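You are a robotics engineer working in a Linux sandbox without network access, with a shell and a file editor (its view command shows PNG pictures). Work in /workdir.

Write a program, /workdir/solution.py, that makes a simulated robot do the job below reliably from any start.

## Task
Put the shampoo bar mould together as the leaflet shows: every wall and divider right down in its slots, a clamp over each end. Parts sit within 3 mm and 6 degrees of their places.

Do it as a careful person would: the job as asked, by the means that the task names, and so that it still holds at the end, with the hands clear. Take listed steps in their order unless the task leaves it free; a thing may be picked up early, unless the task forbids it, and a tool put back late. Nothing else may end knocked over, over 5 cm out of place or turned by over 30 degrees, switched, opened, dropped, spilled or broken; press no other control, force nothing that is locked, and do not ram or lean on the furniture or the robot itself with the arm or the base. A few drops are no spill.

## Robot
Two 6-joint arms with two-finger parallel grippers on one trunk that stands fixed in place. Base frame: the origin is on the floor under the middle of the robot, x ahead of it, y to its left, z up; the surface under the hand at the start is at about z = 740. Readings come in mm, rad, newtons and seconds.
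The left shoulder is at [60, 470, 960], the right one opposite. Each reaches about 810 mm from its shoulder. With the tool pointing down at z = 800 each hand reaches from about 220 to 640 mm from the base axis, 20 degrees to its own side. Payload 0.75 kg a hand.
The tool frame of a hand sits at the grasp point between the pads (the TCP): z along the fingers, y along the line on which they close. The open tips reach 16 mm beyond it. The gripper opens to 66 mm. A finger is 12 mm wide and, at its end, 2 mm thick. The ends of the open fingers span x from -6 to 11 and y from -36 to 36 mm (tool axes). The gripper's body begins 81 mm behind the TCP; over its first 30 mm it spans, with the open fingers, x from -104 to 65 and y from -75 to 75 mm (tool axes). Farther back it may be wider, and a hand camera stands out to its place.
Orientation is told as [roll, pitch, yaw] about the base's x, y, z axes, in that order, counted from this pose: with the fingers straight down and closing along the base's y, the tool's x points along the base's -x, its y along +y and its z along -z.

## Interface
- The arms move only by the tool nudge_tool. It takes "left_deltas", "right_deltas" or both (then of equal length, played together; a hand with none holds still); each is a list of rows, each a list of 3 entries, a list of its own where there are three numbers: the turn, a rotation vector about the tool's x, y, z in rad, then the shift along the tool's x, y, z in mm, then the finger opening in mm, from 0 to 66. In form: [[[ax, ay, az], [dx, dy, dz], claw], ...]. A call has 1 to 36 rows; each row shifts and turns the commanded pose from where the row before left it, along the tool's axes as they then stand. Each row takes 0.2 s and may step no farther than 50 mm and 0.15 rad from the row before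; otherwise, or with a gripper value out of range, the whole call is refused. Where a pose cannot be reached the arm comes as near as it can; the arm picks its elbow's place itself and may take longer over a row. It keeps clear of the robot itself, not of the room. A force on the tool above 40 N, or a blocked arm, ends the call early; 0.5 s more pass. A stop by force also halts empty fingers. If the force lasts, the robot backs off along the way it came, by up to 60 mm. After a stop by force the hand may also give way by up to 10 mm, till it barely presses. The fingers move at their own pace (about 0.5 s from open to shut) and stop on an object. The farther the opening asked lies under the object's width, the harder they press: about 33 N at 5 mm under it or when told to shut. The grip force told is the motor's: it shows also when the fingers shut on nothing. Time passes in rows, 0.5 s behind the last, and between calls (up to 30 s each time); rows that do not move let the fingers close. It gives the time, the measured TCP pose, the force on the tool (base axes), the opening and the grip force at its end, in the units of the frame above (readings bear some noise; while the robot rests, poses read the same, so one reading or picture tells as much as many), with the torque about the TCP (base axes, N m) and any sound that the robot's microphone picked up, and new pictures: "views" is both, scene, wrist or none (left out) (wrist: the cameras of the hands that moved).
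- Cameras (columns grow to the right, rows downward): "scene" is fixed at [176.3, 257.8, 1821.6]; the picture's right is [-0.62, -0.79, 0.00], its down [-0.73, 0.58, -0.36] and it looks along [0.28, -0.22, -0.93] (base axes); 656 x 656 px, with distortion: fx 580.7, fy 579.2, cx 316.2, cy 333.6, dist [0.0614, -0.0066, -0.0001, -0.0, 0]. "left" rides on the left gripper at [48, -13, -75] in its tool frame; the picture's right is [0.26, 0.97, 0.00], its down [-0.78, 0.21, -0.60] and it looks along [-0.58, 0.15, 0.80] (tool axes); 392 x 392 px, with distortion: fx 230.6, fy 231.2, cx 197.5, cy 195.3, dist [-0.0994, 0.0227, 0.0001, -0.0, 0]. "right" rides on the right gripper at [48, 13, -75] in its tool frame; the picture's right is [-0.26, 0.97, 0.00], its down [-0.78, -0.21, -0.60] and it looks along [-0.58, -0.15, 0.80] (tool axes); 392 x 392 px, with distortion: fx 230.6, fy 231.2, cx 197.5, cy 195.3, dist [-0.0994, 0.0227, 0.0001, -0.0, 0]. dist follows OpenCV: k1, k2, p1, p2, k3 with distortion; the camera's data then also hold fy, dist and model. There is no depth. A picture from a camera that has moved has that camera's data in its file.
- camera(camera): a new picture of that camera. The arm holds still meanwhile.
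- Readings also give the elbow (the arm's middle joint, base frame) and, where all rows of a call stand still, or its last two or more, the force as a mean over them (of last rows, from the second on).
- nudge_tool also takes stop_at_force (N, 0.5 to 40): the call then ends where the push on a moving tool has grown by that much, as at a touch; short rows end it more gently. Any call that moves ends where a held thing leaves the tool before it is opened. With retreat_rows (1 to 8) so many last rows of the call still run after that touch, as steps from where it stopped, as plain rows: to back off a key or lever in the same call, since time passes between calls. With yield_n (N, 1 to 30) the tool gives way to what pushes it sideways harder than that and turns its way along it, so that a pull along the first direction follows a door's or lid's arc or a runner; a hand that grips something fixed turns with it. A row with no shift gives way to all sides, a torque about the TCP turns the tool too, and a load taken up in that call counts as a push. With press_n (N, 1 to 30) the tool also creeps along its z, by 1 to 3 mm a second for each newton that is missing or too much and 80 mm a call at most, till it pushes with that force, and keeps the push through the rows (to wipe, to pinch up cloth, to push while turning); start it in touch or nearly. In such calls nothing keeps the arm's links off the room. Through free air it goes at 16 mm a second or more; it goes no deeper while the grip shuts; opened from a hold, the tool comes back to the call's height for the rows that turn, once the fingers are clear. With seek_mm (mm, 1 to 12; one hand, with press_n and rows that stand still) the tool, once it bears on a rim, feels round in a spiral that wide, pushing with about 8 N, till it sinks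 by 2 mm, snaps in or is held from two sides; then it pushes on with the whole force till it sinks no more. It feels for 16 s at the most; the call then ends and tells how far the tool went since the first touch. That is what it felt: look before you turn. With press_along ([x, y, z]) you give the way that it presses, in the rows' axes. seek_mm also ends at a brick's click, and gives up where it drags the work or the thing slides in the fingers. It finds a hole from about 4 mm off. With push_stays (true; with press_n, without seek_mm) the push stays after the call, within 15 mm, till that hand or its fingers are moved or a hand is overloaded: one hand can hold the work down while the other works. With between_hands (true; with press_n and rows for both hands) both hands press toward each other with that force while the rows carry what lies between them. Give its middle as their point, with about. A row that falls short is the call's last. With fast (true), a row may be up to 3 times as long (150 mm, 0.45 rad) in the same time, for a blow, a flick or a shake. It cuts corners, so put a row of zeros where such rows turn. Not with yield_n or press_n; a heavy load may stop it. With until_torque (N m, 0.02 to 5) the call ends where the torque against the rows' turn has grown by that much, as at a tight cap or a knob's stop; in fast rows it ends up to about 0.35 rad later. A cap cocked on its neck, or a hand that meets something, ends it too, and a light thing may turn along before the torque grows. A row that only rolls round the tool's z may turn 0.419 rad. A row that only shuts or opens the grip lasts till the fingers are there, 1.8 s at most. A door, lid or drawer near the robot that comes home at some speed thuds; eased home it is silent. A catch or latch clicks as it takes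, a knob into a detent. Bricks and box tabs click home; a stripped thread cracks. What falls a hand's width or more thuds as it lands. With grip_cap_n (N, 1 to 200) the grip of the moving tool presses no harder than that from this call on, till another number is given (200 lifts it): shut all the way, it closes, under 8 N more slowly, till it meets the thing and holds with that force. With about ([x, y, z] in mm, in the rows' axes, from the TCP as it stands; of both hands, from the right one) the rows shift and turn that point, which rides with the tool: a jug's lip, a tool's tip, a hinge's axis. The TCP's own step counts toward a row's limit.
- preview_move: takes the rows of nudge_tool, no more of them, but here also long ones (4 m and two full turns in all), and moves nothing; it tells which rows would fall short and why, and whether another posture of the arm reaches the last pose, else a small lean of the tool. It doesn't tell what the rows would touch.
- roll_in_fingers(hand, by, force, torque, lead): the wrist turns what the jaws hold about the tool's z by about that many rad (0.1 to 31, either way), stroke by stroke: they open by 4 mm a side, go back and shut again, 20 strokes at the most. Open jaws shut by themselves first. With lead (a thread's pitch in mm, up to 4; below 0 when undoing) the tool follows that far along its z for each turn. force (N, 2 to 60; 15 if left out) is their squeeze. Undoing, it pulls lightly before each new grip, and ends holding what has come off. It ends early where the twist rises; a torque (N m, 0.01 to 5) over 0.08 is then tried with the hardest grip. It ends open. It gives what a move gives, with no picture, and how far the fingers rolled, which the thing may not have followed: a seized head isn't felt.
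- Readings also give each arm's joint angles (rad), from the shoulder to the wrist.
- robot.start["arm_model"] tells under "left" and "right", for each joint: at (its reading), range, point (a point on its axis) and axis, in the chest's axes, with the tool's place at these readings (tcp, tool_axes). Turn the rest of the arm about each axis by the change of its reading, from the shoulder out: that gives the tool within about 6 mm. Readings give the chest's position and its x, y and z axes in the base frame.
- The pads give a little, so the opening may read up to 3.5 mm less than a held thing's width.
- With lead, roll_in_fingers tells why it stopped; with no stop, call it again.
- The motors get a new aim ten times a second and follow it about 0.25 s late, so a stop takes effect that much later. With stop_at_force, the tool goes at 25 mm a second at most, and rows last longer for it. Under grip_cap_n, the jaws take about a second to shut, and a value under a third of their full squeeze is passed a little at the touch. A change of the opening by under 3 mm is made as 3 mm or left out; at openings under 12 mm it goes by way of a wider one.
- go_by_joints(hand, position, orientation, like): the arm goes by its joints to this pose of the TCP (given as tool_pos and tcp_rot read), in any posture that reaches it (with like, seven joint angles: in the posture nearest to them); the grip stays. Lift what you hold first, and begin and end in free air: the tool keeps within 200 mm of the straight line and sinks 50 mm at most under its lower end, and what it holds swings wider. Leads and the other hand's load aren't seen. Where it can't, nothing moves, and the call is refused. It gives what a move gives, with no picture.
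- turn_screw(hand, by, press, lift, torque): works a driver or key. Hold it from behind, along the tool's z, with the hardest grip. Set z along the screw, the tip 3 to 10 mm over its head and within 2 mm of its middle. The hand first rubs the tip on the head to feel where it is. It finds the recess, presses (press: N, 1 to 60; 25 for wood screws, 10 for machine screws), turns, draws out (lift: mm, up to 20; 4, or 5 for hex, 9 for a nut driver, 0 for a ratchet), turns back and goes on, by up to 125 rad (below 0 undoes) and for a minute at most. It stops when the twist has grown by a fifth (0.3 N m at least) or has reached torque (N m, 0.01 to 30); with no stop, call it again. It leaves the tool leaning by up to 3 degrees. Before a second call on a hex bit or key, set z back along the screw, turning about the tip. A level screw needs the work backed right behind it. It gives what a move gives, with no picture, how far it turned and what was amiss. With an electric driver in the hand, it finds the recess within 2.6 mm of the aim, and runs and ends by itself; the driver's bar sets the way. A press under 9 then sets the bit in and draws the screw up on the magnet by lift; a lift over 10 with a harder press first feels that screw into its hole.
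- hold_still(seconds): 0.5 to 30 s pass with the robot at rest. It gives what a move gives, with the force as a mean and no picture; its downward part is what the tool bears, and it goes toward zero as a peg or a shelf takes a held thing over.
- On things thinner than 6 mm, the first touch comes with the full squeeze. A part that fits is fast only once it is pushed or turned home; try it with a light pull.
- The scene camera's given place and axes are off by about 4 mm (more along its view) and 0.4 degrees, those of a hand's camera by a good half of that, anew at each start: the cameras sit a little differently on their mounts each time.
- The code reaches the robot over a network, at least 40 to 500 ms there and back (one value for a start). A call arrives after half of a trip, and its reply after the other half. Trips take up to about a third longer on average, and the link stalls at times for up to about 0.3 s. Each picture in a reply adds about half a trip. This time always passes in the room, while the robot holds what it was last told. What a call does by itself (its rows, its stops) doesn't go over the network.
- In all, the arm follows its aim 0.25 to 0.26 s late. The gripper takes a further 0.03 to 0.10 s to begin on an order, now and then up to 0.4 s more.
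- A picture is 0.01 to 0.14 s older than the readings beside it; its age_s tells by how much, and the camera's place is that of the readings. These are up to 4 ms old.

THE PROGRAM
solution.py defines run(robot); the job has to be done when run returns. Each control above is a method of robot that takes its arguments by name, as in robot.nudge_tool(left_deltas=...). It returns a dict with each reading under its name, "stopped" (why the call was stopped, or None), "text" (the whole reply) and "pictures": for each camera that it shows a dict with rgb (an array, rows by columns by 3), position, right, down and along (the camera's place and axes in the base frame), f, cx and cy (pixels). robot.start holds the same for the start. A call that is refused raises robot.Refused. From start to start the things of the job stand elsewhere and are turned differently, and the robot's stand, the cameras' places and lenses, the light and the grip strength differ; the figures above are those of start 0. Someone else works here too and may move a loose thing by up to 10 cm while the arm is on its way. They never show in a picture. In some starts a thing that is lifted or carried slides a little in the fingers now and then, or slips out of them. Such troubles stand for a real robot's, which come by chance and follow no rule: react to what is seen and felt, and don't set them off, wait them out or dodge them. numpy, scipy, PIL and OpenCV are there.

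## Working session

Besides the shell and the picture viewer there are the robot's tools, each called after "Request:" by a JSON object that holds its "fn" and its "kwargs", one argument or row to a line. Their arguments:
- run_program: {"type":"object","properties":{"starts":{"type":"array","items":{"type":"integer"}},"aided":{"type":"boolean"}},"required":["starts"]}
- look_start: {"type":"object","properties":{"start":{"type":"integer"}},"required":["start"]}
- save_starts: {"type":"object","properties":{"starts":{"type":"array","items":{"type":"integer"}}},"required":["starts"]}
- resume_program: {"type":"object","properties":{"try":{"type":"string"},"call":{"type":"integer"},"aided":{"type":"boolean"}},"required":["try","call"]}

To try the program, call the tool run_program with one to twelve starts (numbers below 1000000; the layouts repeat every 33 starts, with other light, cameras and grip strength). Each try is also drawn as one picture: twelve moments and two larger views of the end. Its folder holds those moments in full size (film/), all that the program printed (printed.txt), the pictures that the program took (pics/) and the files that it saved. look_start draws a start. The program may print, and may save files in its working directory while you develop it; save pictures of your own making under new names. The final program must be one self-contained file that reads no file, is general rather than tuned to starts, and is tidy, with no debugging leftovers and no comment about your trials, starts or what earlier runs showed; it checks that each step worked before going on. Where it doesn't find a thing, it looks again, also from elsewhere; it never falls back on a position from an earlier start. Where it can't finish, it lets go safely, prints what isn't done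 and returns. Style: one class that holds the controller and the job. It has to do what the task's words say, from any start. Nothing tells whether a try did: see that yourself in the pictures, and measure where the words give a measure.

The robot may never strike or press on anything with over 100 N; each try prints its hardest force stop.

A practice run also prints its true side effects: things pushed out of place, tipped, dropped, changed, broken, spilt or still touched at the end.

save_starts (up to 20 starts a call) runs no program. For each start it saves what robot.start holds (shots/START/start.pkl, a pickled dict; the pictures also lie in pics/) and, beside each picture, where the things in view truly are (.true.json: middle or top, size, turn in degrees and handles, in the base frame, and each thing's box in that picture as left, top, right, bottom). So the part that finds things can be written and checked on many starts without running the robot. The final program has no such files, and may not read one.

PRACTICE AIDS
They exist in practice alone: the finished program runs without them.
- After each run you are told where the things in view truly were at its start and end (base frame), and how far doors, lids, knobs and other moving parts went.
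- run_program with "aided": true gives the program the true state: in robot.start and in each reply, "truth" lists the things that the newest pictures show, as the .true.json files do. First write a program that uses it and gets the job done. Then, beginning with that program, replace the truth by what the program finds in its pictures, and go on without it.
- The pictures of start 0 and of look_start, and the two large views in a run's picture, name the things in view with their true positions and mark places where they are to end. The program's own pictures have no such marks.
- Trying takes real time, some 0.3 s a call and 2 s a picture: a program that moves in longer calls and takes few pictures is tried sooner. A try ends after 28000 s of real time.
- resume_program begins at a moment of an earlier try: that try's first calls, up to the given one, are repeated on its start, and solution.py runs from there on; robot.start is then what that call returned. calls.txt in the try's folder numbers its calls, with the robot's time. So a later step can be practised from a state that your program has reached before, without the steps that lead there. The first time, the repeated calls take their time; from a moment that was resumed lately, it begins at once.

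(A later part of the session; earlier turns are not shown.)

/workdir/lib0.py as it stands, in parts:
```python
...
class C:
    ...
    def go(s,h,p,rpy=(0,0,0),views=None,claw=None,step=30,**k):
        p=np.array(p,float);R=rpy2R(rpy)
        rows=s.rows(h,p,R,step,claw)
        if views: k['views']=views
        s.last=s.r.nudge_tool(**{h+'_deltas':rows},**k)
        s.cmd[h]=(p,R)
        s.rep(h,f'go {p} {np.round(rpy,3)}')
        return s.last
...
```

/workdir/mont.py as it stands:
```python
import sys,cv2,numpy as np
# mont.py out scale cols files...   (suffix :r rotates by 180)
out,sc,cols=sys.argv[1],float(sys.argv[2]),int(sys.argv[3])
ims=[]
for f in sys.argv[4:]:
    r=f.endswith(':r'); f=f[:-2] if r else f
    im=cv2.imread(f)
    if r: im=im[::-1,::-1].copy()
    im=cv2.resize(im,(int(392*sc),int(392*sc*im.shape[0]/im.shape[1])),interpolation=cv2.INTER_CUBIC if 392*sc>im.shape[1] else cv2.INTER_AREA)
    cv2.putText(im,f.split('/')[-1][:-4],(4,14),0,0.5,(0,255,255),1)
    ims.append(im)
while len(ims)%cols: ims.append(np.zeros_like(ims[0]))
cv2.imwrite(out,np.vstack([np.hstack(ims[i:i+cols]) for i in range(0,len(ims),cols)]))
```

View /workdir/runs/006_start4/film.png

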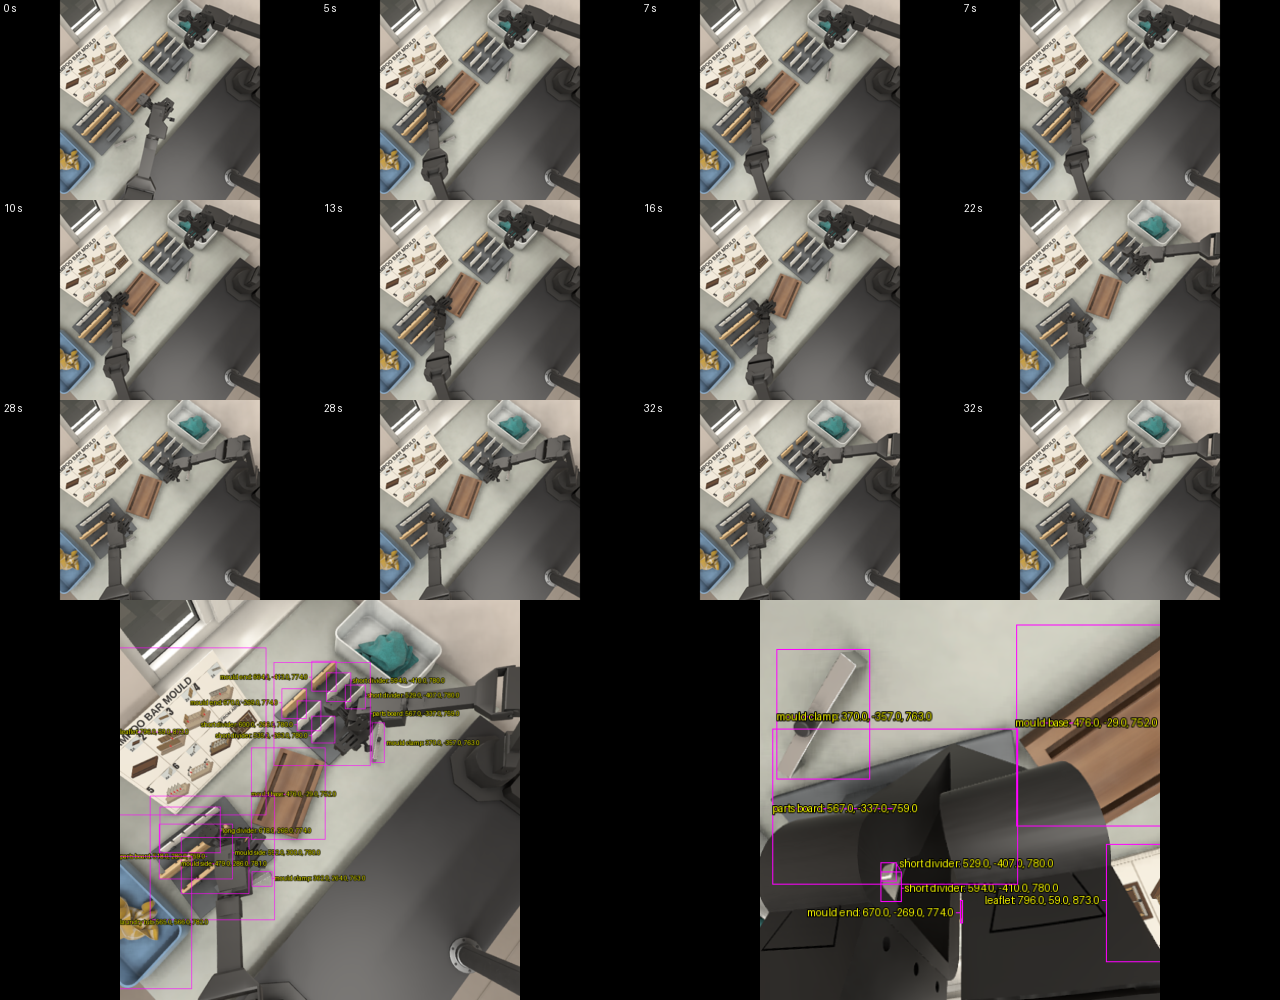

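```bash
cd /workdir
cat > vis.py <<'E'
import numpy as np, cv2
from types import SimpleNamespace as NS

def rot(v):
    return cv2.Rodrigues(np.asarray(v, float))[0]
def rotvec(R):
    from scipy.spatial.transform import Rotation
    return Rotation.from_matrix(R).as_rotvec()
def frame(p=(0, 0, 0), r=(0, 0, 0)):
    T = np.eye(4); r = np.asarray(r, float)
    T[:3, :3] = r if r.ndim == 2 else rot(r); T[:3, 3] = p
    return T
def inv(T):
    return frame(-T[:3, :3].T @ T[:3, 3], T[:3, :3].T)
def apply(T, X):
    return np.asarray(X, float) @ T[:3, :3].T + T[:3, 3]
def twist(d):
    return frame(d[:3], d[3:])
def untwist(T):
    return np.r_[T[:3, 3], rotvec(T[:3, :3])]

def inside(boxes, X):
    return ((X[..., None, :] > boxes[:, 0]) & (X[..., None, :] < boxes[:, 1])).all(-1).any(-1)

def shape(boxes, materials, step=3.0):
    """boxes: (x0,x1,y0,y1,z0,z1)"""
    B = np.array(boxes, float).reshape(-1, 3, 2).transpose(0, 2, 1)
    P, D = [], []
    eye = np.eye(3)
    for lo, hi in B:
        for a in range(3):
            b, c = (a + 1) % 3, (a + 2) % 3
            n = max(1, int(round((hi[a] - lo[a]) / step)))
            for u in (lo[b], hi[b]):
                for v in (lo[c], hi[c]):
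                    X = np.zeros((n, 3)); X[:, a] = lo[a] + (np.arange(n) + .5) / n * (hi[a] - lo[a]) + 1e-3; X[:, b] = u; X[:, c] = v
                    k = sum(inside(B, X + .1 * (s * eye[b] + t * eye[c])).astype(int) for s in (-1, 1) for t in (-1, 1))
                    X = X[k % 2 == 1]
                    P.append(X); D.append(np.tile(eye[a], (len(X), 1)))
    mats = np.broadcast_to(materials, len(B))
    return NS(boxes=B, materials=mats, points=np.vstack(P), along=np.vstack(D))

def slotted(L, T, H, slots, depth):
    """plate with vertical slots in its +y face"""
    bx = [(-L/2, L/2, -T/2, T/2 - depth, -H/2, H/2)]
    xs = [-L/2] + [e for c, w in slots for e in (c - w/2, c + w/2)] + [L/2]
    return bx + [(a, b, T/2 - depth, T/2, -H/2, H/2) for a, b in zip(xs[::2], xs[1::2])]

def project(cam, X):
    z = np.maximum(X[..., 2], 1e-3)
    x, y = X[..., 0] / z, X[..., 1] / z
    r2 = np.minimum(x * x + y * y, 3.0)
    k = 1 + r2 * (cam['dist'][0] + r2 * cam['dist'][1])
    return np.stack([cam['f'] * x * k + cam['cx'], cam['fy'] * y * k + cam['cy']], -1)
def unproject(cam, uv):
    d = np.stack([(uv[..., 0] - cam['cx']) / cam['f'], (uv[..., 1] - cam['cy']) / cam['fy']], -1)
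    x = d
    for _ in range(8):
        r2 = (x * x).sum(-1, keepdims=True)
        x = d / (1 + r2 * (cam['dist'][0] + r2 * cam['dist'][1]))
    return np.concatenate([x, np.ones_like(x[..., :1])], -1)
def camera_pose(cam):
    U, _, V = np.linalg.svd(np.array([cam['right'], cam['down'], cam['along']], float).T)
    return frame(cam['position'], U @ V)
E
cat > dev.py <<'E'
from vis import *
import json,pickle,glob,os
np.set_printoptions(precision=2,suppress=True,linewidth=170)
def load(path):
    c=json.load(open(path+'.json')); c['rgb']=cv2.imread(path+'.png')[...,::-1].copy(); return c
def ortho(cam,Tc,Tp,xr,yr,s=6,grid=10):
    """orthophoto of plane z=0 of frame Tp"""
    xs=np.arange(xr[0],xr[1],1/s);ys=np.arange(yr[1],yr[0],-1/s)
    X=np.stack(list(np.meshgrid(xs,ys))+[np.zeros((len(ys),len(xs)))],-1)
    uv=project(cam,apply(inv(Tc)@Tp,X)).astype(np.float32)
    im=cv2.remap(cam['rgb'][...,::-1].copy(),uv[...,0],uv[...,1],cv2.INTER_CUBIC)
    if grid:
        for x in range(int(np.ceil(xr[0]/grid))*grid,int(xr[1]),grid):
            u=int(round((x-xr[0])*s)); cv2.line(im,(u,0),(u,8),(0,255,255)); cv2.putText(im,str(x),(u-8,20),0,0.35,(0,255,255))
            for y in range(int(np.ceil(yr[0]/grid))*grid,int(yr[1])+1,grid):
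                v=int(round((yr[1]-y)*s)); cv2.circle(im,(u,v),1,(0,255,0),-1)
        for y in range(int(np.ceil(yr[0]/grid))*grid,int(yr[1]),grid):
            v=int(round((yr[1]-y)*s)); cv2.putText(im,str(y),(2,v+4),0,0.35,(0,255,255))
    return im
def stack(ims,path):
    w=max(i.shape[1] for i in ims)
    cv2.imwrite(path,np.vstack([np.pad(i,((0,3),(0,w-i.shape[1]),(0,0))) for i in ims]))
E
cat > t1.py <<'E'
from dev import *
tr=json.load(open('shots/0/pics/000_scene.true.json'))['things']
ims=[]
for n in ['002_left','003_left','014_left','016_left','027_right','030_right']:
    cam=load('runs/005_start0/pics/'+n);Tc=camera_pose(cam)
    im=cv2.resize(cam['rgb'][...,::-1],None,fx=1.25,fy=1.25)
    for t in tr:
        L,W,H=t['size']
        if t['name']=='parts board': sh=shape([(-L/2,L/2,-W/2,W/2,-19,-10)],0)
        else: sh=shape([(-L/2,L/2,-W/2,W/2,-H/2,H/2)],0,2)
        X=apply(inv(Tc)@frame(t['centre'],(0,0,np.radians(t['yaw']))),sh.points)
        X=X[(X[:,2]>10)&(np.hypot(X[:,0],X[:,1])<1.5*X[:,2])]
        for u in (project(cam,X)+.5)*1.25-.5: cv2.circle(im,(int(u[0]),int(u[1])),0,(0,255,0),-1)
    ims.append(im)
cv2.imwrite('v/a.png',np.vstack([np.hstack(ims[:3]),np.hstack(ims[3:])]))
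E
python3 t1.py
```

```text
(no output)
```

View /workdir/v/a.png

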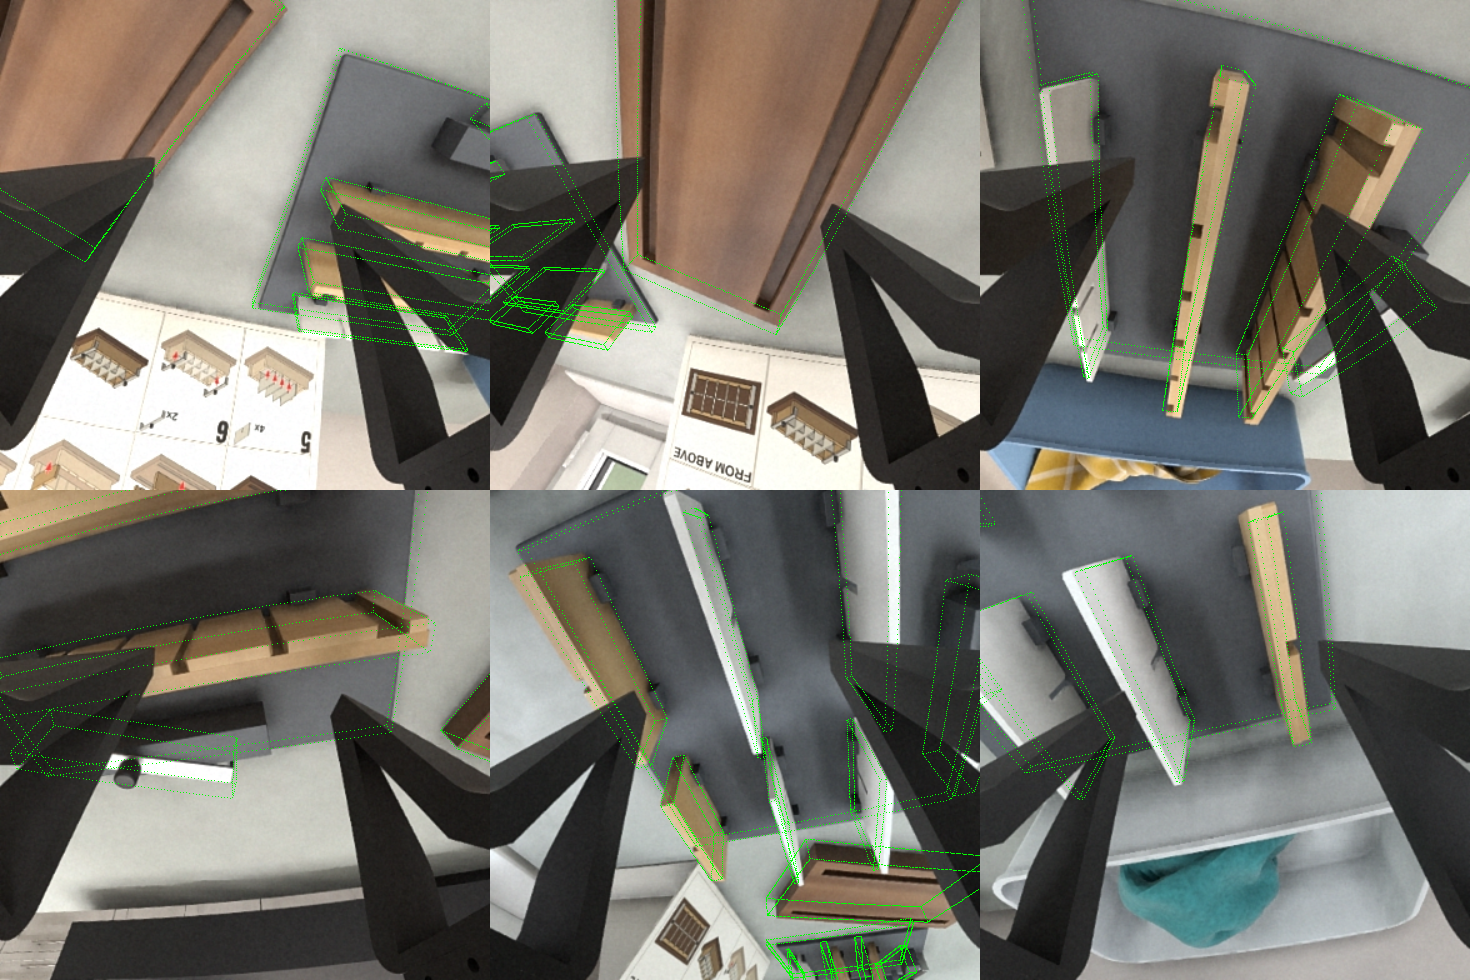

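```bash
cd /workdir; cat lib0.py > solution.py; cat >> solution.py <<'E'
def run(robot):
    c=C(robot)
    def tr():
        print([(t['name'],t['centre'],t['yaw']) for t in c.last['truth'] if t['name'] in('mould base','parts board')])
    for h,p,y in(('left',[330,100,800],-1.57),('right',[330,-60,800],1.57)):
        c.go(h,p[:2]+[950],[0,0,y])
        c.go(h,p,[0,0,y])
        for w in (66,45,30,18,10,4):
            c.go(h,p,[0,0,y],claw=w)
            c.go(h,p,[0,0,y],views='wrist')
        c.go(h,[330,250 if h=='left' else -250,950],[0,0,0],claw=27)
    # base 589,77 yaw -87 ; near rim
    a=np.radians(-87);u=np.array([np.cos(a),np.sin(a),0]);v=np.array([-u[1],u[0],0]);ctr=np.array([589,77,0.])
    g=ctr-70.5*v-20*u
    def rpy(yaw,lean): return Rot.from_matrix(Rot.from_euler('ZY',[yaw,lean]).as_matrix()).as_euler('xyz')
    o=rpy(a+np.pi,0.3)
    c.go('left',g+[0,0,850],o)
    c.go('left',g+[0,0,790],o,views='wrist',step=10)
    p=g+[0,0,790]; p=p+(p-c.last['left_tool_pos'])*[1,1,0]
    c.go('left',p,o,views='wrist',step=10)
    p[2]=765
    c.go('left',p,o,views='wrist',step=5)
    c.go('left',p,o,claw=0)
    c.go('left',p,o,views='wrist');tr()
    for k in range(1,7):
        c.go('left',p+np.array([-130,-60,0])*k/6,rpy(a+np.pi+0.7*k/6,0.3),step=5,views='scene' if k%2==0 else None);tr()
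    q=c.cmd['left'][0];o=rpy(a+np.pi+0.7,0.3)
    c.go('left',q,o,claw=27)
    c.go('left',q+[0,0,140],o,views='both');tr()
    c.go('left',[330,250,950],[0,0,0])
    # right board far
    c.go('right',[620,-235,900],[0,0,0],claw=0)
    c.go('right',[470,-235,900],[0,0,0],claw=0)
    c.go('right',[485,-235,770],[0,0,0],step=10,views='wrist')
    c.go('right',[410,-235,768],[0,0,0],step=5)
    c.go('right',[380,-235,768],[0,0,0],step=5)
    c.go('right',[400,-240,900],[0,0,0],views='scene');tr()
E
```

```text
(no output)
```

Request:
{"fn": "run_program", "kwargs": {
  "starts": [5],
  "aided": true
}}

```text
start 5: the program ran to its end; ended at 85 s after 51 calls; force stops 0; side effects: none; picture: runs/007_start5/film.png
truly, at the start (base frame, mm): mould base middle [589.0, 77.0, 752.0], turned -87.0 degrees; mould side middle [520.0, 375.0, 780.0], turned -90.0 degrees; mould end middle [655.0, -163.0, 774.0], turned -90.0 degrees; mould clamp middle [367.0, -219.0, 763.0], turned -70.0 degrees; mould side middle [585.0, 375.0, 780.0], turned -90.0 degrees; mould end middle [655.0, -307.0, 774.0], turned -90.0 degrees; mould clamp middle [355.0, 378.0, 763.0], turned 152.0 degrees; long divider middle [655.0, 375.0, 774.0], turned -90.0 degrees; short divider middle [520.0, -163.0, 780.0], turned -90.0 degrees; short divider middle [520.0, -307.0, 780.0], turned -90.0 degrees; short divider middle [585.0, -163.0, 780.0], turned -90.0 degrees; short divider middle [585.0, -307.0, 780.0], turned -90.0 degrees; parts board middle [555.0, -235.0, 759.0], turned -90.0 degrees
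truly, at the end (base frame, mm): mould base middle [494.0, 78.0, 752.0], turned -56.0 degrees; mould side middle [519.0, 378.0, 780.0], turned -90.0 degrees; mould end middle [564.0, -159.0, 774.0], turned -88.0 degrees; mould clamp middle [326.0, -221.0, 763.0], turned -88.0 degrees; mould side middle [584.0, 378.0, 780.0], turned -90.0 degrees; mould end middle [569.0, -302.0, 774.0], turned -88.0 degrees; mould clamp middle [355.0, 378.0, 763.0], turned 152.0 degrees; long divider middle [654.0, 378.0, 774.0], turned -90.0 degrees; short divider middle [425.0, -163.0, 780.0], turned -88.0 degrees; short divider middle [429.0, -306.0, 780.0], turned -88.0 degrees; short divider middle [490.0, -161.0, 780.0], turned -88.0 degrees; short divider middle [494.0, -304.0, 780.0], turned -88.0 degrees; parts board middle [466.0, -233.0, 759.0], turned -88.0 degrees; parts board middle [554.0, 379.0, 759.0], turned -90.0 degrees; teal t-shirt middle [556.0, -518.0, 776.0], its own corners (two of the hem, then the upper outer ends) [[569.0, -600.0, 746.0], [552.0, -531.0, 745.0], [660.0, -471.0, 745.0], [481.0, -575.0, 745.0]], the middle of its top edge [581.0, -440.0, 750.0], 19% lying open; laundry tub middle [565.0, -526.0, 782.0], turned -90.0 degrees
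base', [554.0, 84.0, 752.0], -75.0), ('parts board', [555.0, -235.0, 759.0], -90.0), ('parts board', [554.0, 377.0, 759.0], -90.0)]
58.0 left go [430.13313068  54.66581156 765.        ] [0.   0.3  2.09] -> [459.9, 73.0, 769.6] [-0.023, 0.319, 2.091] F [12.7, -2.2, 2.8] w 18.2 28.2 None
[('mould base', [533.0, 82.0, 752.0], -69.0), ('parts board', [555.0, -235.0, 759.0], -90.0), ('parts board', [554.0, 378.0, 759.0], -90.0)]
59.9 left go [408.46646402  44.66581156 765.        ] [0.    0.3   2.206] -> [438.1, 62.2, 769.5] [-0.024, 0.319, 2.211] F [7.6, 4.4, 7.6] w 18.0 28.6 None
[('mould base', [509.0, 81.0, 752.0], -61.0), ('parts board', [555.0, -235.0, 759.0], -90.0), ('parts board', [554.0, 379.0, 759.0], -90.0)]
60.9 left go [386.79979735  34.66581156 765.        ] [0.    0.3   2.323] -> [428.3, 55.7, 769.5] [-0.012, 0.316, 2.21] F [9.8, -3.6, 5.4] w 16.0 28.9 None
[('mould base', [497.0, 79.0, 752.0], -57.0), ('parts board', [555.0, -235.0, 759.0], -90.0), ('parts board', [554.0, 379.0, 759.0], -90.0)]
63.0 left go [386.79979735  34.66581156 765.        ] [0.    0.3   2.323] -> [428.2, 55.6, 769.3] [-0.019, 0.316, 2.194] F [1.2, -2.0, 0.0] w 27.0 0.0 None
64.7 left go [386.79979735  34.66581156 905.        ] [0.    0.3   2.323] -> [404.2, 47.1, 889.6] [0.023, 0.276, 2.215] F [0.9, -1.1, -5.2] w 27.0 0.1 None
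[('mould base', [494.0, 78.0, 752.0], -56.0), ('parts board', [555.0, -235.0, 759.0], -90.0), ('parts board', [554.0, 379.0, 759.0], -90.0)]
69.2 left go [330. 250. 950.] [0 0 0] -> [375.6, 263.1, 943.1] [-0.021, 0.023, -0.105] F [8.6, -5.3, -1.4] w 27.0 0.0 None
72.0 right go [ 620. -235.  900.] [0 0 0] -> [599.3, -234.7, 904.1] [0.007, 0.002, -0.003] F [-4.0, -1.9, 0.5] w 0.0 23.1 None
73.9 right go [ 470. -235.  900.] [0 0 0] -> [448.4, -235.6, 895.8] [-0.003, 0.021, 0.0] F [11.0, 6.7, -1.1] w 0.0 23.4 None
77.4 right go [ 485. -235.  770.] [0 0 0] -> [468.2, -229.0, 794.4] [0.021, -0.023, -0.002] F [-13.6, -7.5, 26.0] w 0.0 23.1 None
81.4 right go [ 410. -235.  768.] [0 0 0] -> [418.0, -233.7, 794.5] [0.049, -0.068, -0.03] F [16.6, 4.0, 23.2] w 0.0 22.6 None
83.3 right go [ 380. -235.  768.] [0 0 0] -> [388.8, -232.3, 794.2] [0.052, -0.068, -0.033] F [16.6, 4.0, 23.9] w 0.0 22.7 None
85.0 right go [ 400. -240.  900.] [0 0 0] -> [375.8, -241.1, 894.5] [-0.009, 0.017, 0.0] F [0.9, 0.5, -5.3] w 0.0 22.4 None
[('mould base', [494.0, 78.0, 752.0], -56.0), ('parts board', [466.0, -233.0, 759.0], -88.0), ('parts board', [554.0, 379.0, 759.0], -90.0)]
```

```bash
cd /workdir; P=runs/007_start5/pics; ls $P | grep png | tr '\n' ' '; python3 mont.py v/a.png 1.25 3 $(ls $P/*left.png | sed -n '2,7p;9,11p'); grep -n "go" runs/007_start5/printed.txt | sed -n '31,38p' | cut -c1-190
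```

```text
000_left.png 000_right.png 000_scene.png 005_left.png 007_left.png 009_left.png 012_left.png 014_left.png 017_left.png 023_right.png 025_right.png 028_right.png 030_right.png 033_right.png 035_right.png 039_left.png 041_left.png 042_left.png 044_left.png 047_scene.png 049_scene.png 051_scene.png 053_left.png 053_scene.png 058_right.png 063_scene.png 31:44.4 left go [517.54989867  93.28290578 850.        ] [-0.     0.3    1.623] -> [516.4, 92.9, 850.8] [0.009, 0.301, 1.62] F [-6.0, 4.5, 1.6] w 27.0 0.0 None
32:46.3 left go [517.54989867  93.28290578 790.        ] [-0.     0.3    1.623] -> [518.3, 91.9, 794.8] [-0.001, 0.306, 1.623] F [1.4, -1.2, 4.3] w 27.0 0.0 None
33:47.2 left go [516.79979735  94.66581156 790.        ] [-0.     0.3    1.623] -> [517.5, 92.3, 793.0] [0.0, 0.303, 1.621] F [1.9, -2.3, 2.2] w 27.0 0.1 None
34:49.0 left go [516.79979735  94.66581156 765.        ] [-0.     0.3    1.623] -> [516.9, 92.1, 769.8] [0.002, 0.305, 1.622] F [-3.6, 2.1, 5.8] w 27.0 0.1 None
35:50.1 left go [516.79979735  94.66581156 765.        ] [-0.     0.3    1.623] -> [517.8, 92.6, 769.7] [0.0, 0.305, 1.622] F [-6.2, 4.9, 5.3] w 15.5 28.7 None
36:51.0 left go [516.79979735  94.66581156 765.        ] [-0.     0.3    1.623] -> [517.8, 92.6, 769.7] [0.0, 0.305, 1.622] F [-5.6, 4.2, 5.7] w 15.5 29.1 None
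38:52.8 left go [495.13313068  84.66581156 765.        ] [0.   0.3  1.74] -> [510.8, 92.7, 769.5] [-0.021, 0.314, 1.724] F [15.5, -8.1, 1.7] w 16.5 28.8 None
40:54.5 left go [473.46646402  74.66581156 765.        ] [0.    0.3   1.856] -> [497.6, 90.1, 769.7] [-0.028, 0.314, 1.852] F [14.1, -2.9, 4.4] w 17.0 28.8 None
```

View /workdir/v/a.png

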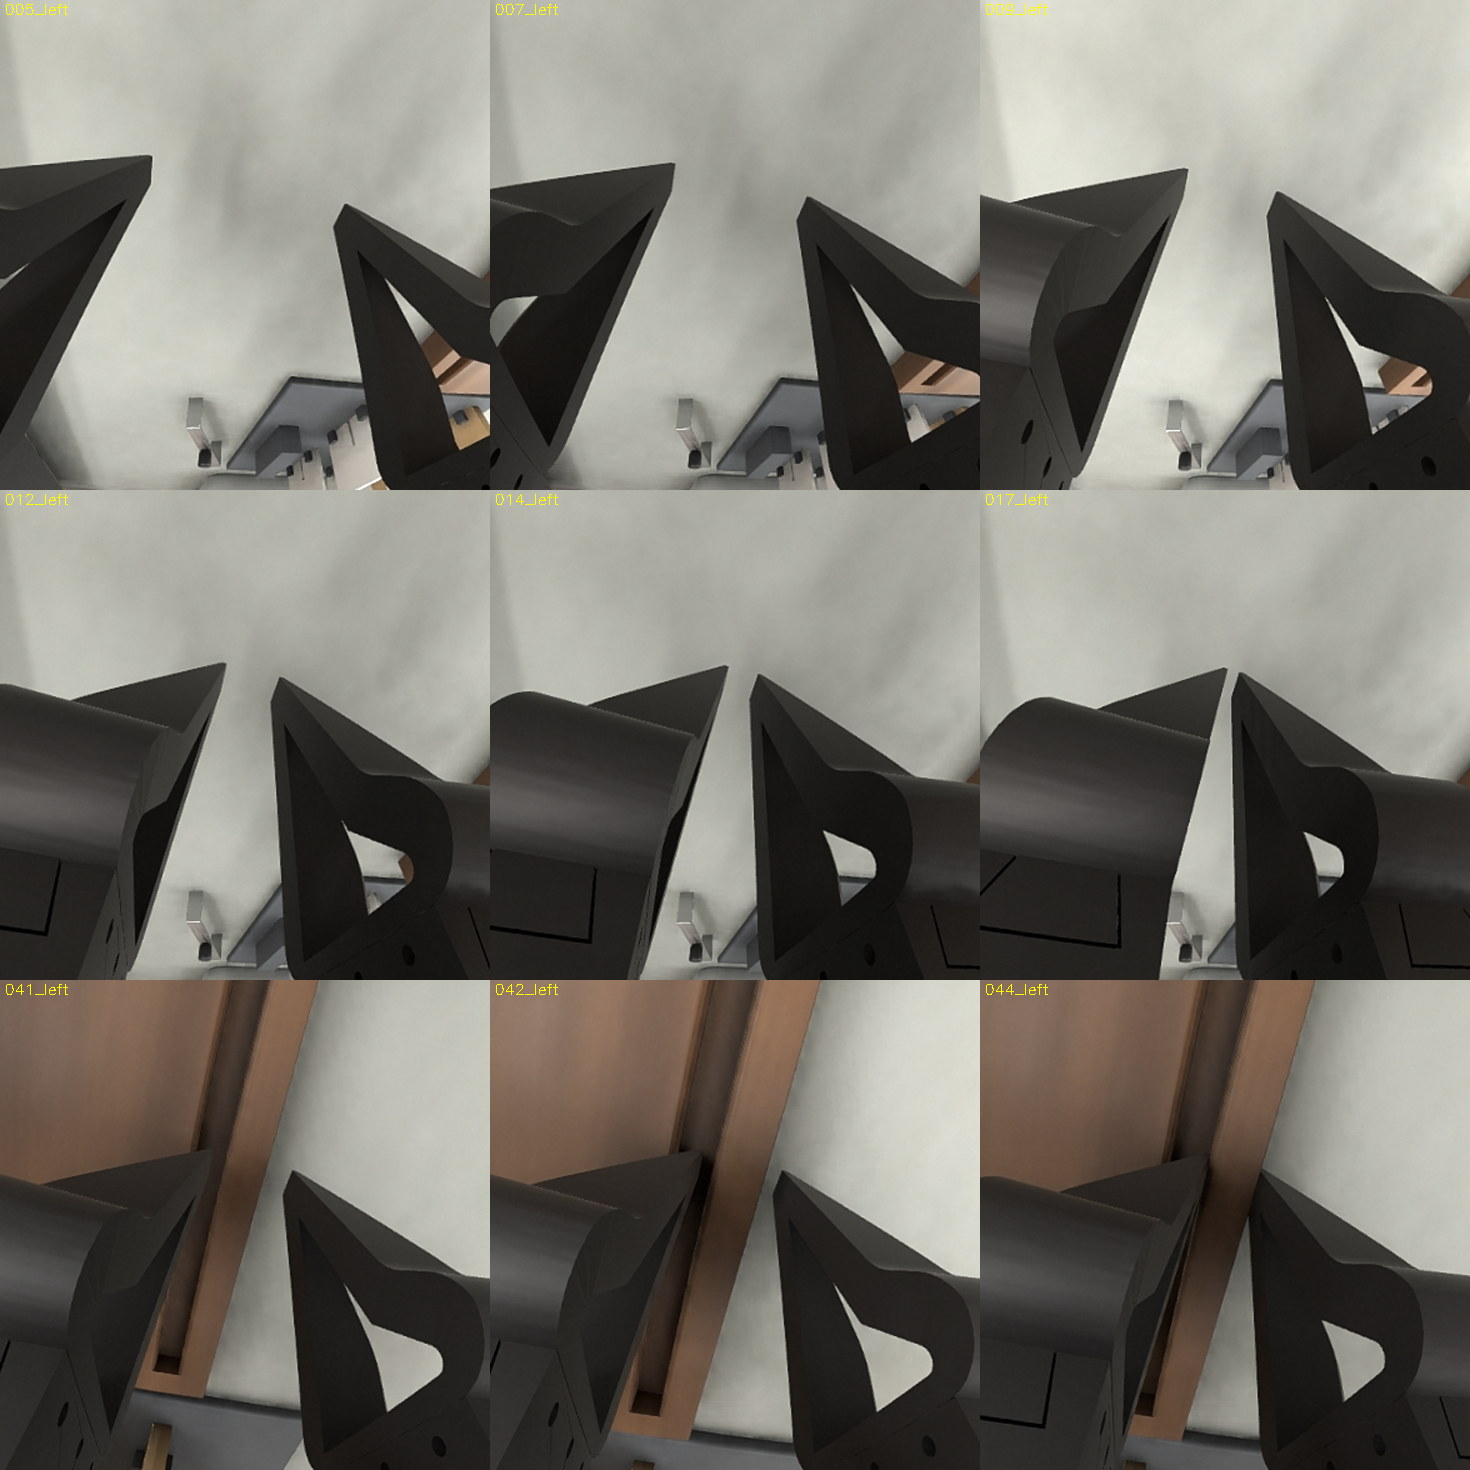

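```bash
cd /workdir; cat >> vis.py <<'E'

TABLE, BROWN, TAN, WHITE, BOARD, STEEL, BLACK = range(7)
# lightness, red against blue, green against both (logarithms)
COLOURS = np.array([[0, .03, .04], [-.6, .75, -.04], [-.05, .75, .1], [.15, .03, 0], [-.9, -.08, 0], [0, 0, 0], [-1.5, 0, 0]])
OPPONENT = np.array([[.33, .34, .33], [1, 0, -1], [-.5, 1, -.5]])
FINGER_WIDTHS = (4, 30, 66)
FINGER_OUTLINES = np.array([
    [[(-9, 400), (-9, 180), (50, 163), (198, 141), (196, 160), (144, 400)], [(207, 400), (201, 162), (208, 145), (330, 226), (400, 236), (400, 400)]],
    [[(-9, 400), (-9, 154), (25, 160), (166, 134), (166, 152), (74, 400)], [(250, 400), (229, 173), (238, 152), (360, 232), (400, 238), (400, 400)]],
    [[(-9, 400), (-9, 135), (10, 133), (122, 123), (122, 148), (10, 400)], [(304, 400), (266, 182), (277, 163), (380, 220), (400, 220), (400, 400)]]], float)
TABLE_Z = 740.0

def finger_mask(cam, hand, width):
    w = [np.interp(width, FINGER_WIDTHS, e) for e in np.eye(3)]
    outline = np.tensordot(w, FINGER_OUTLINES, 1)
    if hand == 'right':
        outline[..., 0] = 2 * cam['cx'] - outline[..., 0]
    mask = np.zeros(cam['rgb'].shape[:2], np.uint8)
    for o in outline:
        cv2.fillPoly(mask, [o.round().astype(np.int32)], 1)
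    return cv2.dilate(mask, np.ones((9, 9), np.uint8)) > 0

def body(name, shape_, local, parent=None, sigma=None):
    return NS(name=name, shape=shape_, local=local, parent=parent, sigma=sigma)
def world(b):
    return b.local if b.parent is None else world(b.parent) @ b.local
def chain(b):
    return [] if b is None else [b] + chain(b.parent)

def cast(origin, rays, bodies):
    """first hit of each ray: distance, material, face normal, body index"""
    dist = np.where(rays[:, 2] < -1e-6, (TABLE_Z - 6 - origin[2]) / np.minimum(rays[:, 2], -1e-6), 1e6)
    mat = np.full(len(rays), TABLE); normal = np.tile([0., 0, 1], (len(rays), 1)); who = np.full(len(rays), -1)
    for i, b in enumerate(bodies):
        T = world(b); B = b.shape.boxes - apply(inv(T), origin)
        d = rays @ T[:3, :3]
        r = 1 / np.where(np.abs(d) < 1e-9, 1e-9, d)
        t1, t2 = B[:, 0].min(0) * r, B[:, 1].max(0) * r
        k = np.flatnonzero(np.maximum(np.minimum(t1, t2).max(1), 0) < np.maximum(t1, t2).min(1))
        if not len(k):
            continue
        t1, t2 = B[:, 0] * r[k, None], B[:, 1] * r[k, None]
        lo = np.minimum(t1, t2); near = lo.max(2)
        near[(near > np.maximum(t1, t2).min(2)) | (near < 0)] = np.inf
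        j = near.argmin(1); n = np.arange(len(k))
        ok = near[n, j] < dist[k]
        k, j, n = k[ok], j[ok], n[ok]
        axis = lo[n, j].argmax(1)
        dist[k] = near[n, j]; mat[k] = b.shape.materials[j]; who[k] = i
        normal[k] = -T[:3, :3].T[axis] * np.sign(d[k, axis])[:, None]
    return dist, mat, normal, who

def sample(img, uv):
    flat = uv.reshape(len(uv), -1, 2).astype(np.float32)
    return cv2.remap(img, flat[..., 0], flat[..., 1], cv2.INTER_LINEAR, borderMode=cv2.BORDER_REPLICATE).reshape(uv.shape[:-1] + img.shape[2:])

def find_edges(view, bodies, reach):
    """visible model edge points of one view, each with the likely picture edges across it"""
    cam, Tc = view.cam, world(view.body)
    Ti = inv(Tc); h, w = view.mask.shape
    X, D, own = [], [], []
    for i, b in enumerate(bodies):
        T = world(b)
        P, A = apply(T, b.shape.points), b.shape.along @ T[:3, :3].T
        C = apply(Ti, P); uv = project(cam, C)
        ok = (C[:, 2] > 15) & (np.hypot(C[:, 0], C[:, 1]) < 1.6 * C[:, 2]) & (uv > 4).all(1) & (uv < [w - 5, h - 5]).all(1)
        length = np.linalg.norm(project(cam, apply(Ti, P + A * b.shape.step)) - uv, axis=1)
        ok &= (np.arange(len(P)) * .618034) % 1 < length / view.spacing
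        k = np.flatnonzero(ok)
        k = k[~view.mask[uv[k, 1].round().astype(int), uv[k, 0].round().astype(int)]]
        X.append(P[k]); D.append(A[k]); own.append(np.full(len(k), i))
    X, D, own = np.vstack(X), np.vstack(D), np.concatenate(own)
    o = Tc[:3, 3]
    k = cast(o, X - o, bodies)[0] > 1 - 1.0 / np.linalg.norm(X - o, axis=1)
    X, D, own = X[k], D[k], own[k]
    if len(X) < 3:
        return None
    uv = project(cam, apply(Ti, X))
    t = project(cam, apply(Ti, X + .5 * D)) - uv
    t /= np.linalg.norm(t, axis=1, keepdims=True) + 1e-9
    n = t[:, ::-1] * [1, -1]
    (d1, m1, n1, w1), (d2, m2, n2, w2) = [cast(o, unproject(cam, uv + s * n) @ Tc[:3, :3].T, bodies) for s in (-1.2, 1.2)]
    depth = apply(Ti, X)[:, 2]
    k = (m1 != m2) | (np.abs((n1 * n2).sum(1)) < .9)
    k &= np.minimum(d1, d2) > depth * .93
    k &= (w1 == own) | (w2 == own)
    X, own, uv, t, n, m1, m2, n1, n2 = [a[k] for a in (X, own, uv, t, n, m1, m2, n1, n2)]
    if len(X) < 3:
        return None
    expect = COLOURS[m2] - COLOURS[m1]
    expect[:, 0] += .3 * (np.abs(n2[:, 2]) - np.abs(n1[:, 2]))
    s = np.arange(-reach - 2, reach + 2.1, .5)
    grid = uv[:, None, None] + s[:, None, None] * n[:, None, None] + np.array([-1.3, 0, 1.3])[:, None] * t[:, None, None]
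    rgb = sample(view.image, grid).mean(2)
    slope = np.linalg.norm(rgb[:, 5:-3] - rgb[:, 3:-5], axis=2)
    log = np.log(rgb + 8) @ OPPONENT.T
    step = log[:, 7:-1] - log[:, 1:-7]
    hue = np.linalg.norm(expect[:, 1:], axis=1)[:, None]
    by_hue = np.einsum('nsk,nk->ns', step[..., 1:], expect[:, 1:]) / np.maximum(hue, .1)
    light = step[..., 0]
    sure = np.clip(np.abs(expect[:, :1]) / .5, 0, 1) * np.where((m1 == STEEL) | (m2 == STEEL), .3, 1)[:, None]
    by_light = np.abs(light) * np.where(light * expect[:, :1] > 0, 1, 1 - sure)
    foreign = np.exp(-(step[..., 1] / (.25 + .5 * np.abs(light))) ** 2)
    score = np.where(hue > .4, np.tanh(np.maximum(by_hue, 0) / .3), np.tanh(by_light / .25) * foreign * np.where(m1 == m2, .6, 1)[:, None])
    a, b, c = slope[:, :-2], slope[:, 1:-1], slope[:, 2:]
    peak = (b > a) & (b >= c) & (b > 4)
    peak &= sample(view.mask.astype(np.float32), grid[:, 5:-5, 1]) < .5
    score = np.where(peak, score[:, 1:-1], 0)
    place = s[5:-5] + .25 * (a - c) / np.minimum(a - 2 * b + c, -1e-6) * peak
    best = np.argsort(-score, 1)[:, :3 + int(reach // 6)]
    return NS(X=X, own=own, uv=uv, n=n, place=np.take_along_axis(place, best, 1), score=np.take_along_axis(score, best, 1))

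def jacobian(view, e, bodies, free):
    Ti = inv(world(view.body))
    G = np.stack([((project(view.cam, apply(Ti, e.X + .1 * d)) - e.uv) * e.n).sum(1) / .1 for d in np.eye(3)], 1)
    J = np.zeros((len(G), 6 * len(free)))
    for i, f in enumerate(free):
        T = world(f)
        sign = np.array([any(f is a for a in chain(b)) for b in bodies], float)[e.own] - any(f is a for a in chain(view.body))
        J[:, 6 * i:6 * i + 6] = sign[:, None] * np.hstack([G @ T[:3, :3], np.cross(e.X - T[:3, 3], G) @ T[:3, :3]])
    return J

def fit(views, bodies, free, reaches=(14, 6, 3), starts=24, noise=1.2):
    """free: (body, six standard deviations in its own axes)"""
    movers = [b for b, _ in free]
    sigma = np.concatenate([np.asarray(s, float) for _, s in free])
    origin = [b.local for b in movers]
    x = np.zeros(len(sigma)); rng = np.random.default_rng(0)
    for turn, reach in enumerate(reaches):
        found = [(v, find_edges(v, bodies, reach)) for v in views]
        found = [(v, e) for v, e in found if e is not None]
        if not found:
            return None
        K = max(e.place.shape[1] for _, e in found)
        J = np.vstack([jacobian(v, e, bodies, movers) for v, e in found]) * sigma
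        place, score, own = [np.concatenate([getattr(e, a) for _, e in found]) for a in ('place', 'score', 'own')]
        use = np.flatnonzero(sigma > 0); J = J[:, use]
        d = np.zeros((starts if turn == 0 else 1, len(use)))
        d[1:] = rng.normal(size=d[1:].shape)
        spread = np.sqrt(((d @ J.T) ** 2).mean(1, keepdims=True))
        d *= np.minimum(1, .5 * reach / (spread + 1e-9))
        for s in np.geomspace(max(.7, reach / 4), .7, 9):
            r = place - (d @ J.T)[..., None]
            w = score * np.exp(-.5 * (r / s) ** 2)
            total = w.sum(2)
            weight = total / (total + .15) * score.max(1) / max(s, noise) ** 2
            pull = (w * r).sum(2) / (total + 1e-9) * weight
            H = (J.T * weight[:, None]) @ J + np.eye(len(use))
            d = d + np.linalg.solve(H, (pull @ J - (x[use] + d))[..., None])[..., 0]
        r = place - (d @ J.T)[..., None]
        match = (score * np.exp(-.5 * r ** 2)).max(2)
        i = np.argmax(match.sum(1) - ((x[use] + d) ** 2).sum(1))
        x[use] += d[i]
        for k, b in enumerate(movers):
            b.local = origin[k] @ twist((x * sigma)[6 * k:6 * k + 6])
    hit = ((np.abs(r[i]) < 1.3) & (score > .15)).any(1)
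    std = np.zeros(len(sigma)); std[use] = np.sqrt(np.diag(np.linalg.inv(H[i]))) * sigma[use]
    return NS(hits={b.name: int(hit[own == k].sum()) for k, b in enumerate(bodies)}, seen={b.name: int((own == k).sum()) for k, b in enumerate(bodies)},
              std={b.name: s for b, s in zip(movers, std.reshape(-1, 6))}, moved={b.name: s for b, s in zip(movers, (x * sigma).reshape(-1, 6))},
              score=match[i].sum(), found=found, hit=hit)

def make_view(cam, holder, mask=None, spacing=3.0):
    return NS(cam=cam, body=holder, image=cam['rgb'].astype(np.float32), spacing=spacing,
              mask=np.zeros(cam['rgb'].shape[:2], bool) if mask is None else mask)
E
sed -i 's/return NS(boxes=B, materials=mats, points=np.vstack(P), along=np.vstack(D))/return NS(boxes=B, materials=mats, points=np.vstack(P), along=np.vstack(D), step=step)/; s/def shape(boxes, materials, step=3.0)/def shape(boxes, materials, step=1.5)/' vis.py
cat >> dev.py <<'E'
def draw(view,bodies,sc=1.25,text=''):
    im=cv2.resize(view.cam['rgb'][...,::-1],None,fx=sc,fy=sc,interpolation=cv2.INTER_CUBIC)
    e=find_edges(view,bodies,3)
    if e is not None:
        hit=((np.abs(e.place)<1.3)&(e.score>.15)).any(1)
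        for u,h in zip((e.uv+.5)*sc-.5,hit):
            cv2.circle(im,(int(round(u[0])),int(round(u[1]))),0 if sc<1.9 else 1,(0,255,0) if h else (0,0,255),-1)
    cv2.putText(im,text,(4,14),0,0.45,(0,255,255),1)
    return im
def grid(ims,cols,path):
    ims=list(ims)
    while len(ims)%cols: ims.append(np.zeros_like(ims[0]))
    cv2.imwrite(path,np.vstack([np.hstack(ims[i:i+cols]) for i in range(0,len(ims),cols)]))
def mount(h):
    s=-1 if h=='left' else 1
    return camera_pose(dict(position=[48,13*s,-75],right=[-.26*s,.97,0],down=[-.78,-.21*s,-.6],along=[-.58,-.15*s,.8]))
E
cat > t2.py <<'E'
from dev import *
import time
def box(L,W,H): return [(-L/2,L/2,-W/2,W/2,-H/2,H/2)]
SH={'side':shape(box(240,12,62),TAN),'end':shape(box(108,10,50),TAN),'long':shape(box(209,4,50),WHITE),'short':shape(box(109,4,62),WHITE),
 'board':shape([(-142.5,142.5,-132.5,132.5,0,9)],BOARD),
 'base':shape([(-135,135,-78,78,0,24)],BROWN)}
def scene():
    L=body('L',SH['board'],frame((536,376,740),(0,0,np.radians(-88))));R=body('R',SH['board'],frame((548,-259,740),(0,0,np.radians(-90.3))))
    B=body('base',SH['base'],frame((481,50,740),(0,0,np.radians(-28))))
    bs=[L,R,B]
    for n,k,p,x,y,H in[('s1','side',L,0,-35,62),('s2','side',L,0,30,62),('l','long',L,0,100,50),('e1','end',R,-72,100,50),('e2','end',R,72,100,50),('d1','short',R,-72,-35,62),('d2','short',R,72,-35,62),('d3','short',R,-72,30,62),('d4','short',R,72,30,62)]:
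        bs.append(body(n,SH[k],frame((x,y,9+H/2)),p))
    return bs
def run(n,bs,w=66,run='005_start0'):
    cam=load(f'runs/{run}/pics/'+n);h=n[4:]
    M=mount(h);Tt=camera_pose(cam)@inv(M)
    tool=body('tool',None,Tt);cb=body('cam',None,M,tool)
    v=make_view(cam,cb,finger_mask(cam,h,w))
    t=time.time();r=fit([v],bs,[(tool,[4,4,4,.03,.03,.03])],reaches=(20,8,4))
    r2=fit([v],bs,[(tool,[4,4,4,.03,.03,.03])]+[(b,[1,.7,0,0.01,0,.005]) for b in bs[3:]],reaches=(4,3),starts=1)
    D=tool.local@inv(Tt)
    print(n,'dp',tool.local[:3,3]-Tt[:3,3],'dr',np.degrees(rotvec(D[:3,:3])),sum(r2.hits.values()),sum(r2.seen.values()),'%.2f'%(time.time()-t))
    return v
if __name__=='__main__':
    ims=[]
    for f in sorted(glob.glob('runs/005_start0/pics/*t.png')):
        n=os.path.basename(f)[:-4];bs=scene();v=run(n,bs);ims.append(draw(v,bs,1,n))
    grid(ims[:16],4,'v/a.png')
E
python3 t2.py
```

```text
000_left dp [-0.59 -1.32  2.34] dr [-1.64  0.13 -1.2 ] 491 544 0.29
000_right dp [ 0.67  8.13 -5.06] dr [ 0.27 -2.18 -2.38] 603 633 0.09
002_left dp [-3.84  1.76  1.39] dr [-1.97 -0.53 -1.12] 411 434 0.06
003_left dp [-0.81  0.39  3.96] dr [-0.49 -1.51 -0.  ] 279 303 0.05
004_left dp [-0.07  0.58  4.51] dr [-0.78 -1.27 -0.03] 305 351 0.05
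007_left dp [ 1.72 -2.73  2.39] dr [-1.32 -0.98 -1.52] 692 722 0.09
008_left dp [-1.92 -0.61  2.43] dr [-0.8  -0.81 -1.25] 558 645 0.08
010_left dp [-1.21 -0.98  0.2 ] dr [-0.54 -1.58 -1.47] 388 462 0.07
011_left dp [0.4  0.77 0.43] dr [-0.57 -1.59 -1.64] 507 592 0.08
012_left dp [ 0.96 -2.25  1.76] dr [-0.14 -1.18 -1.27] 415 491 0.07
014_left dp [-1.16 -0.94  0.48] dr [-1.01 -0.73 -1.33] 723 798 0.10
015_left dp [ 1.55 -0.35  1.17] dr [-1.13 -0.64 -1.3 ] 454 512 0.07
016_left dp [-0.36 -2.48  1.22] dr [-0.56 -0.92 -1.39] 413 493 0.07
018_left dp [0.97 1.56 0.65] dr [-0.51 -0.91 -0.97] 429 475 0.07
019_left dp [1.22 2.77 1.06] dr [-0.38 -1.24 -0.7 ] 287 300 0.05
020_left dp [0.57 6.48 1.79] dr [ 0.95 -1.37 -0.29] 452 503 0.07
022_left dp [-3.65  7.6  -1.09] dr [ 2.29  0.83 -1.41] 455 487 0.07
024_right dp [ 0.79  3.91 -0.71] dr [-0.11 -1.89 -1.71] 719 772 0.09
026_right dp [-1.92  7.26 -2.62] dr [ 0.01 -2.16 -2.29] 683 803 0.10
027_right dp [-4.04  6.76 -2.83] dr [-0.63 -2.16 -1.88] 1069 1163 0.13
029_right dp [ 1.92  1.03 -0.82] dr [ 0.44 -2.27 -1.41] 374 405 0.06
030_right dp [ 0.48 -2.36 -2.51] dr [-0.83 -1.96 -1.36] 508 519 0.07
```

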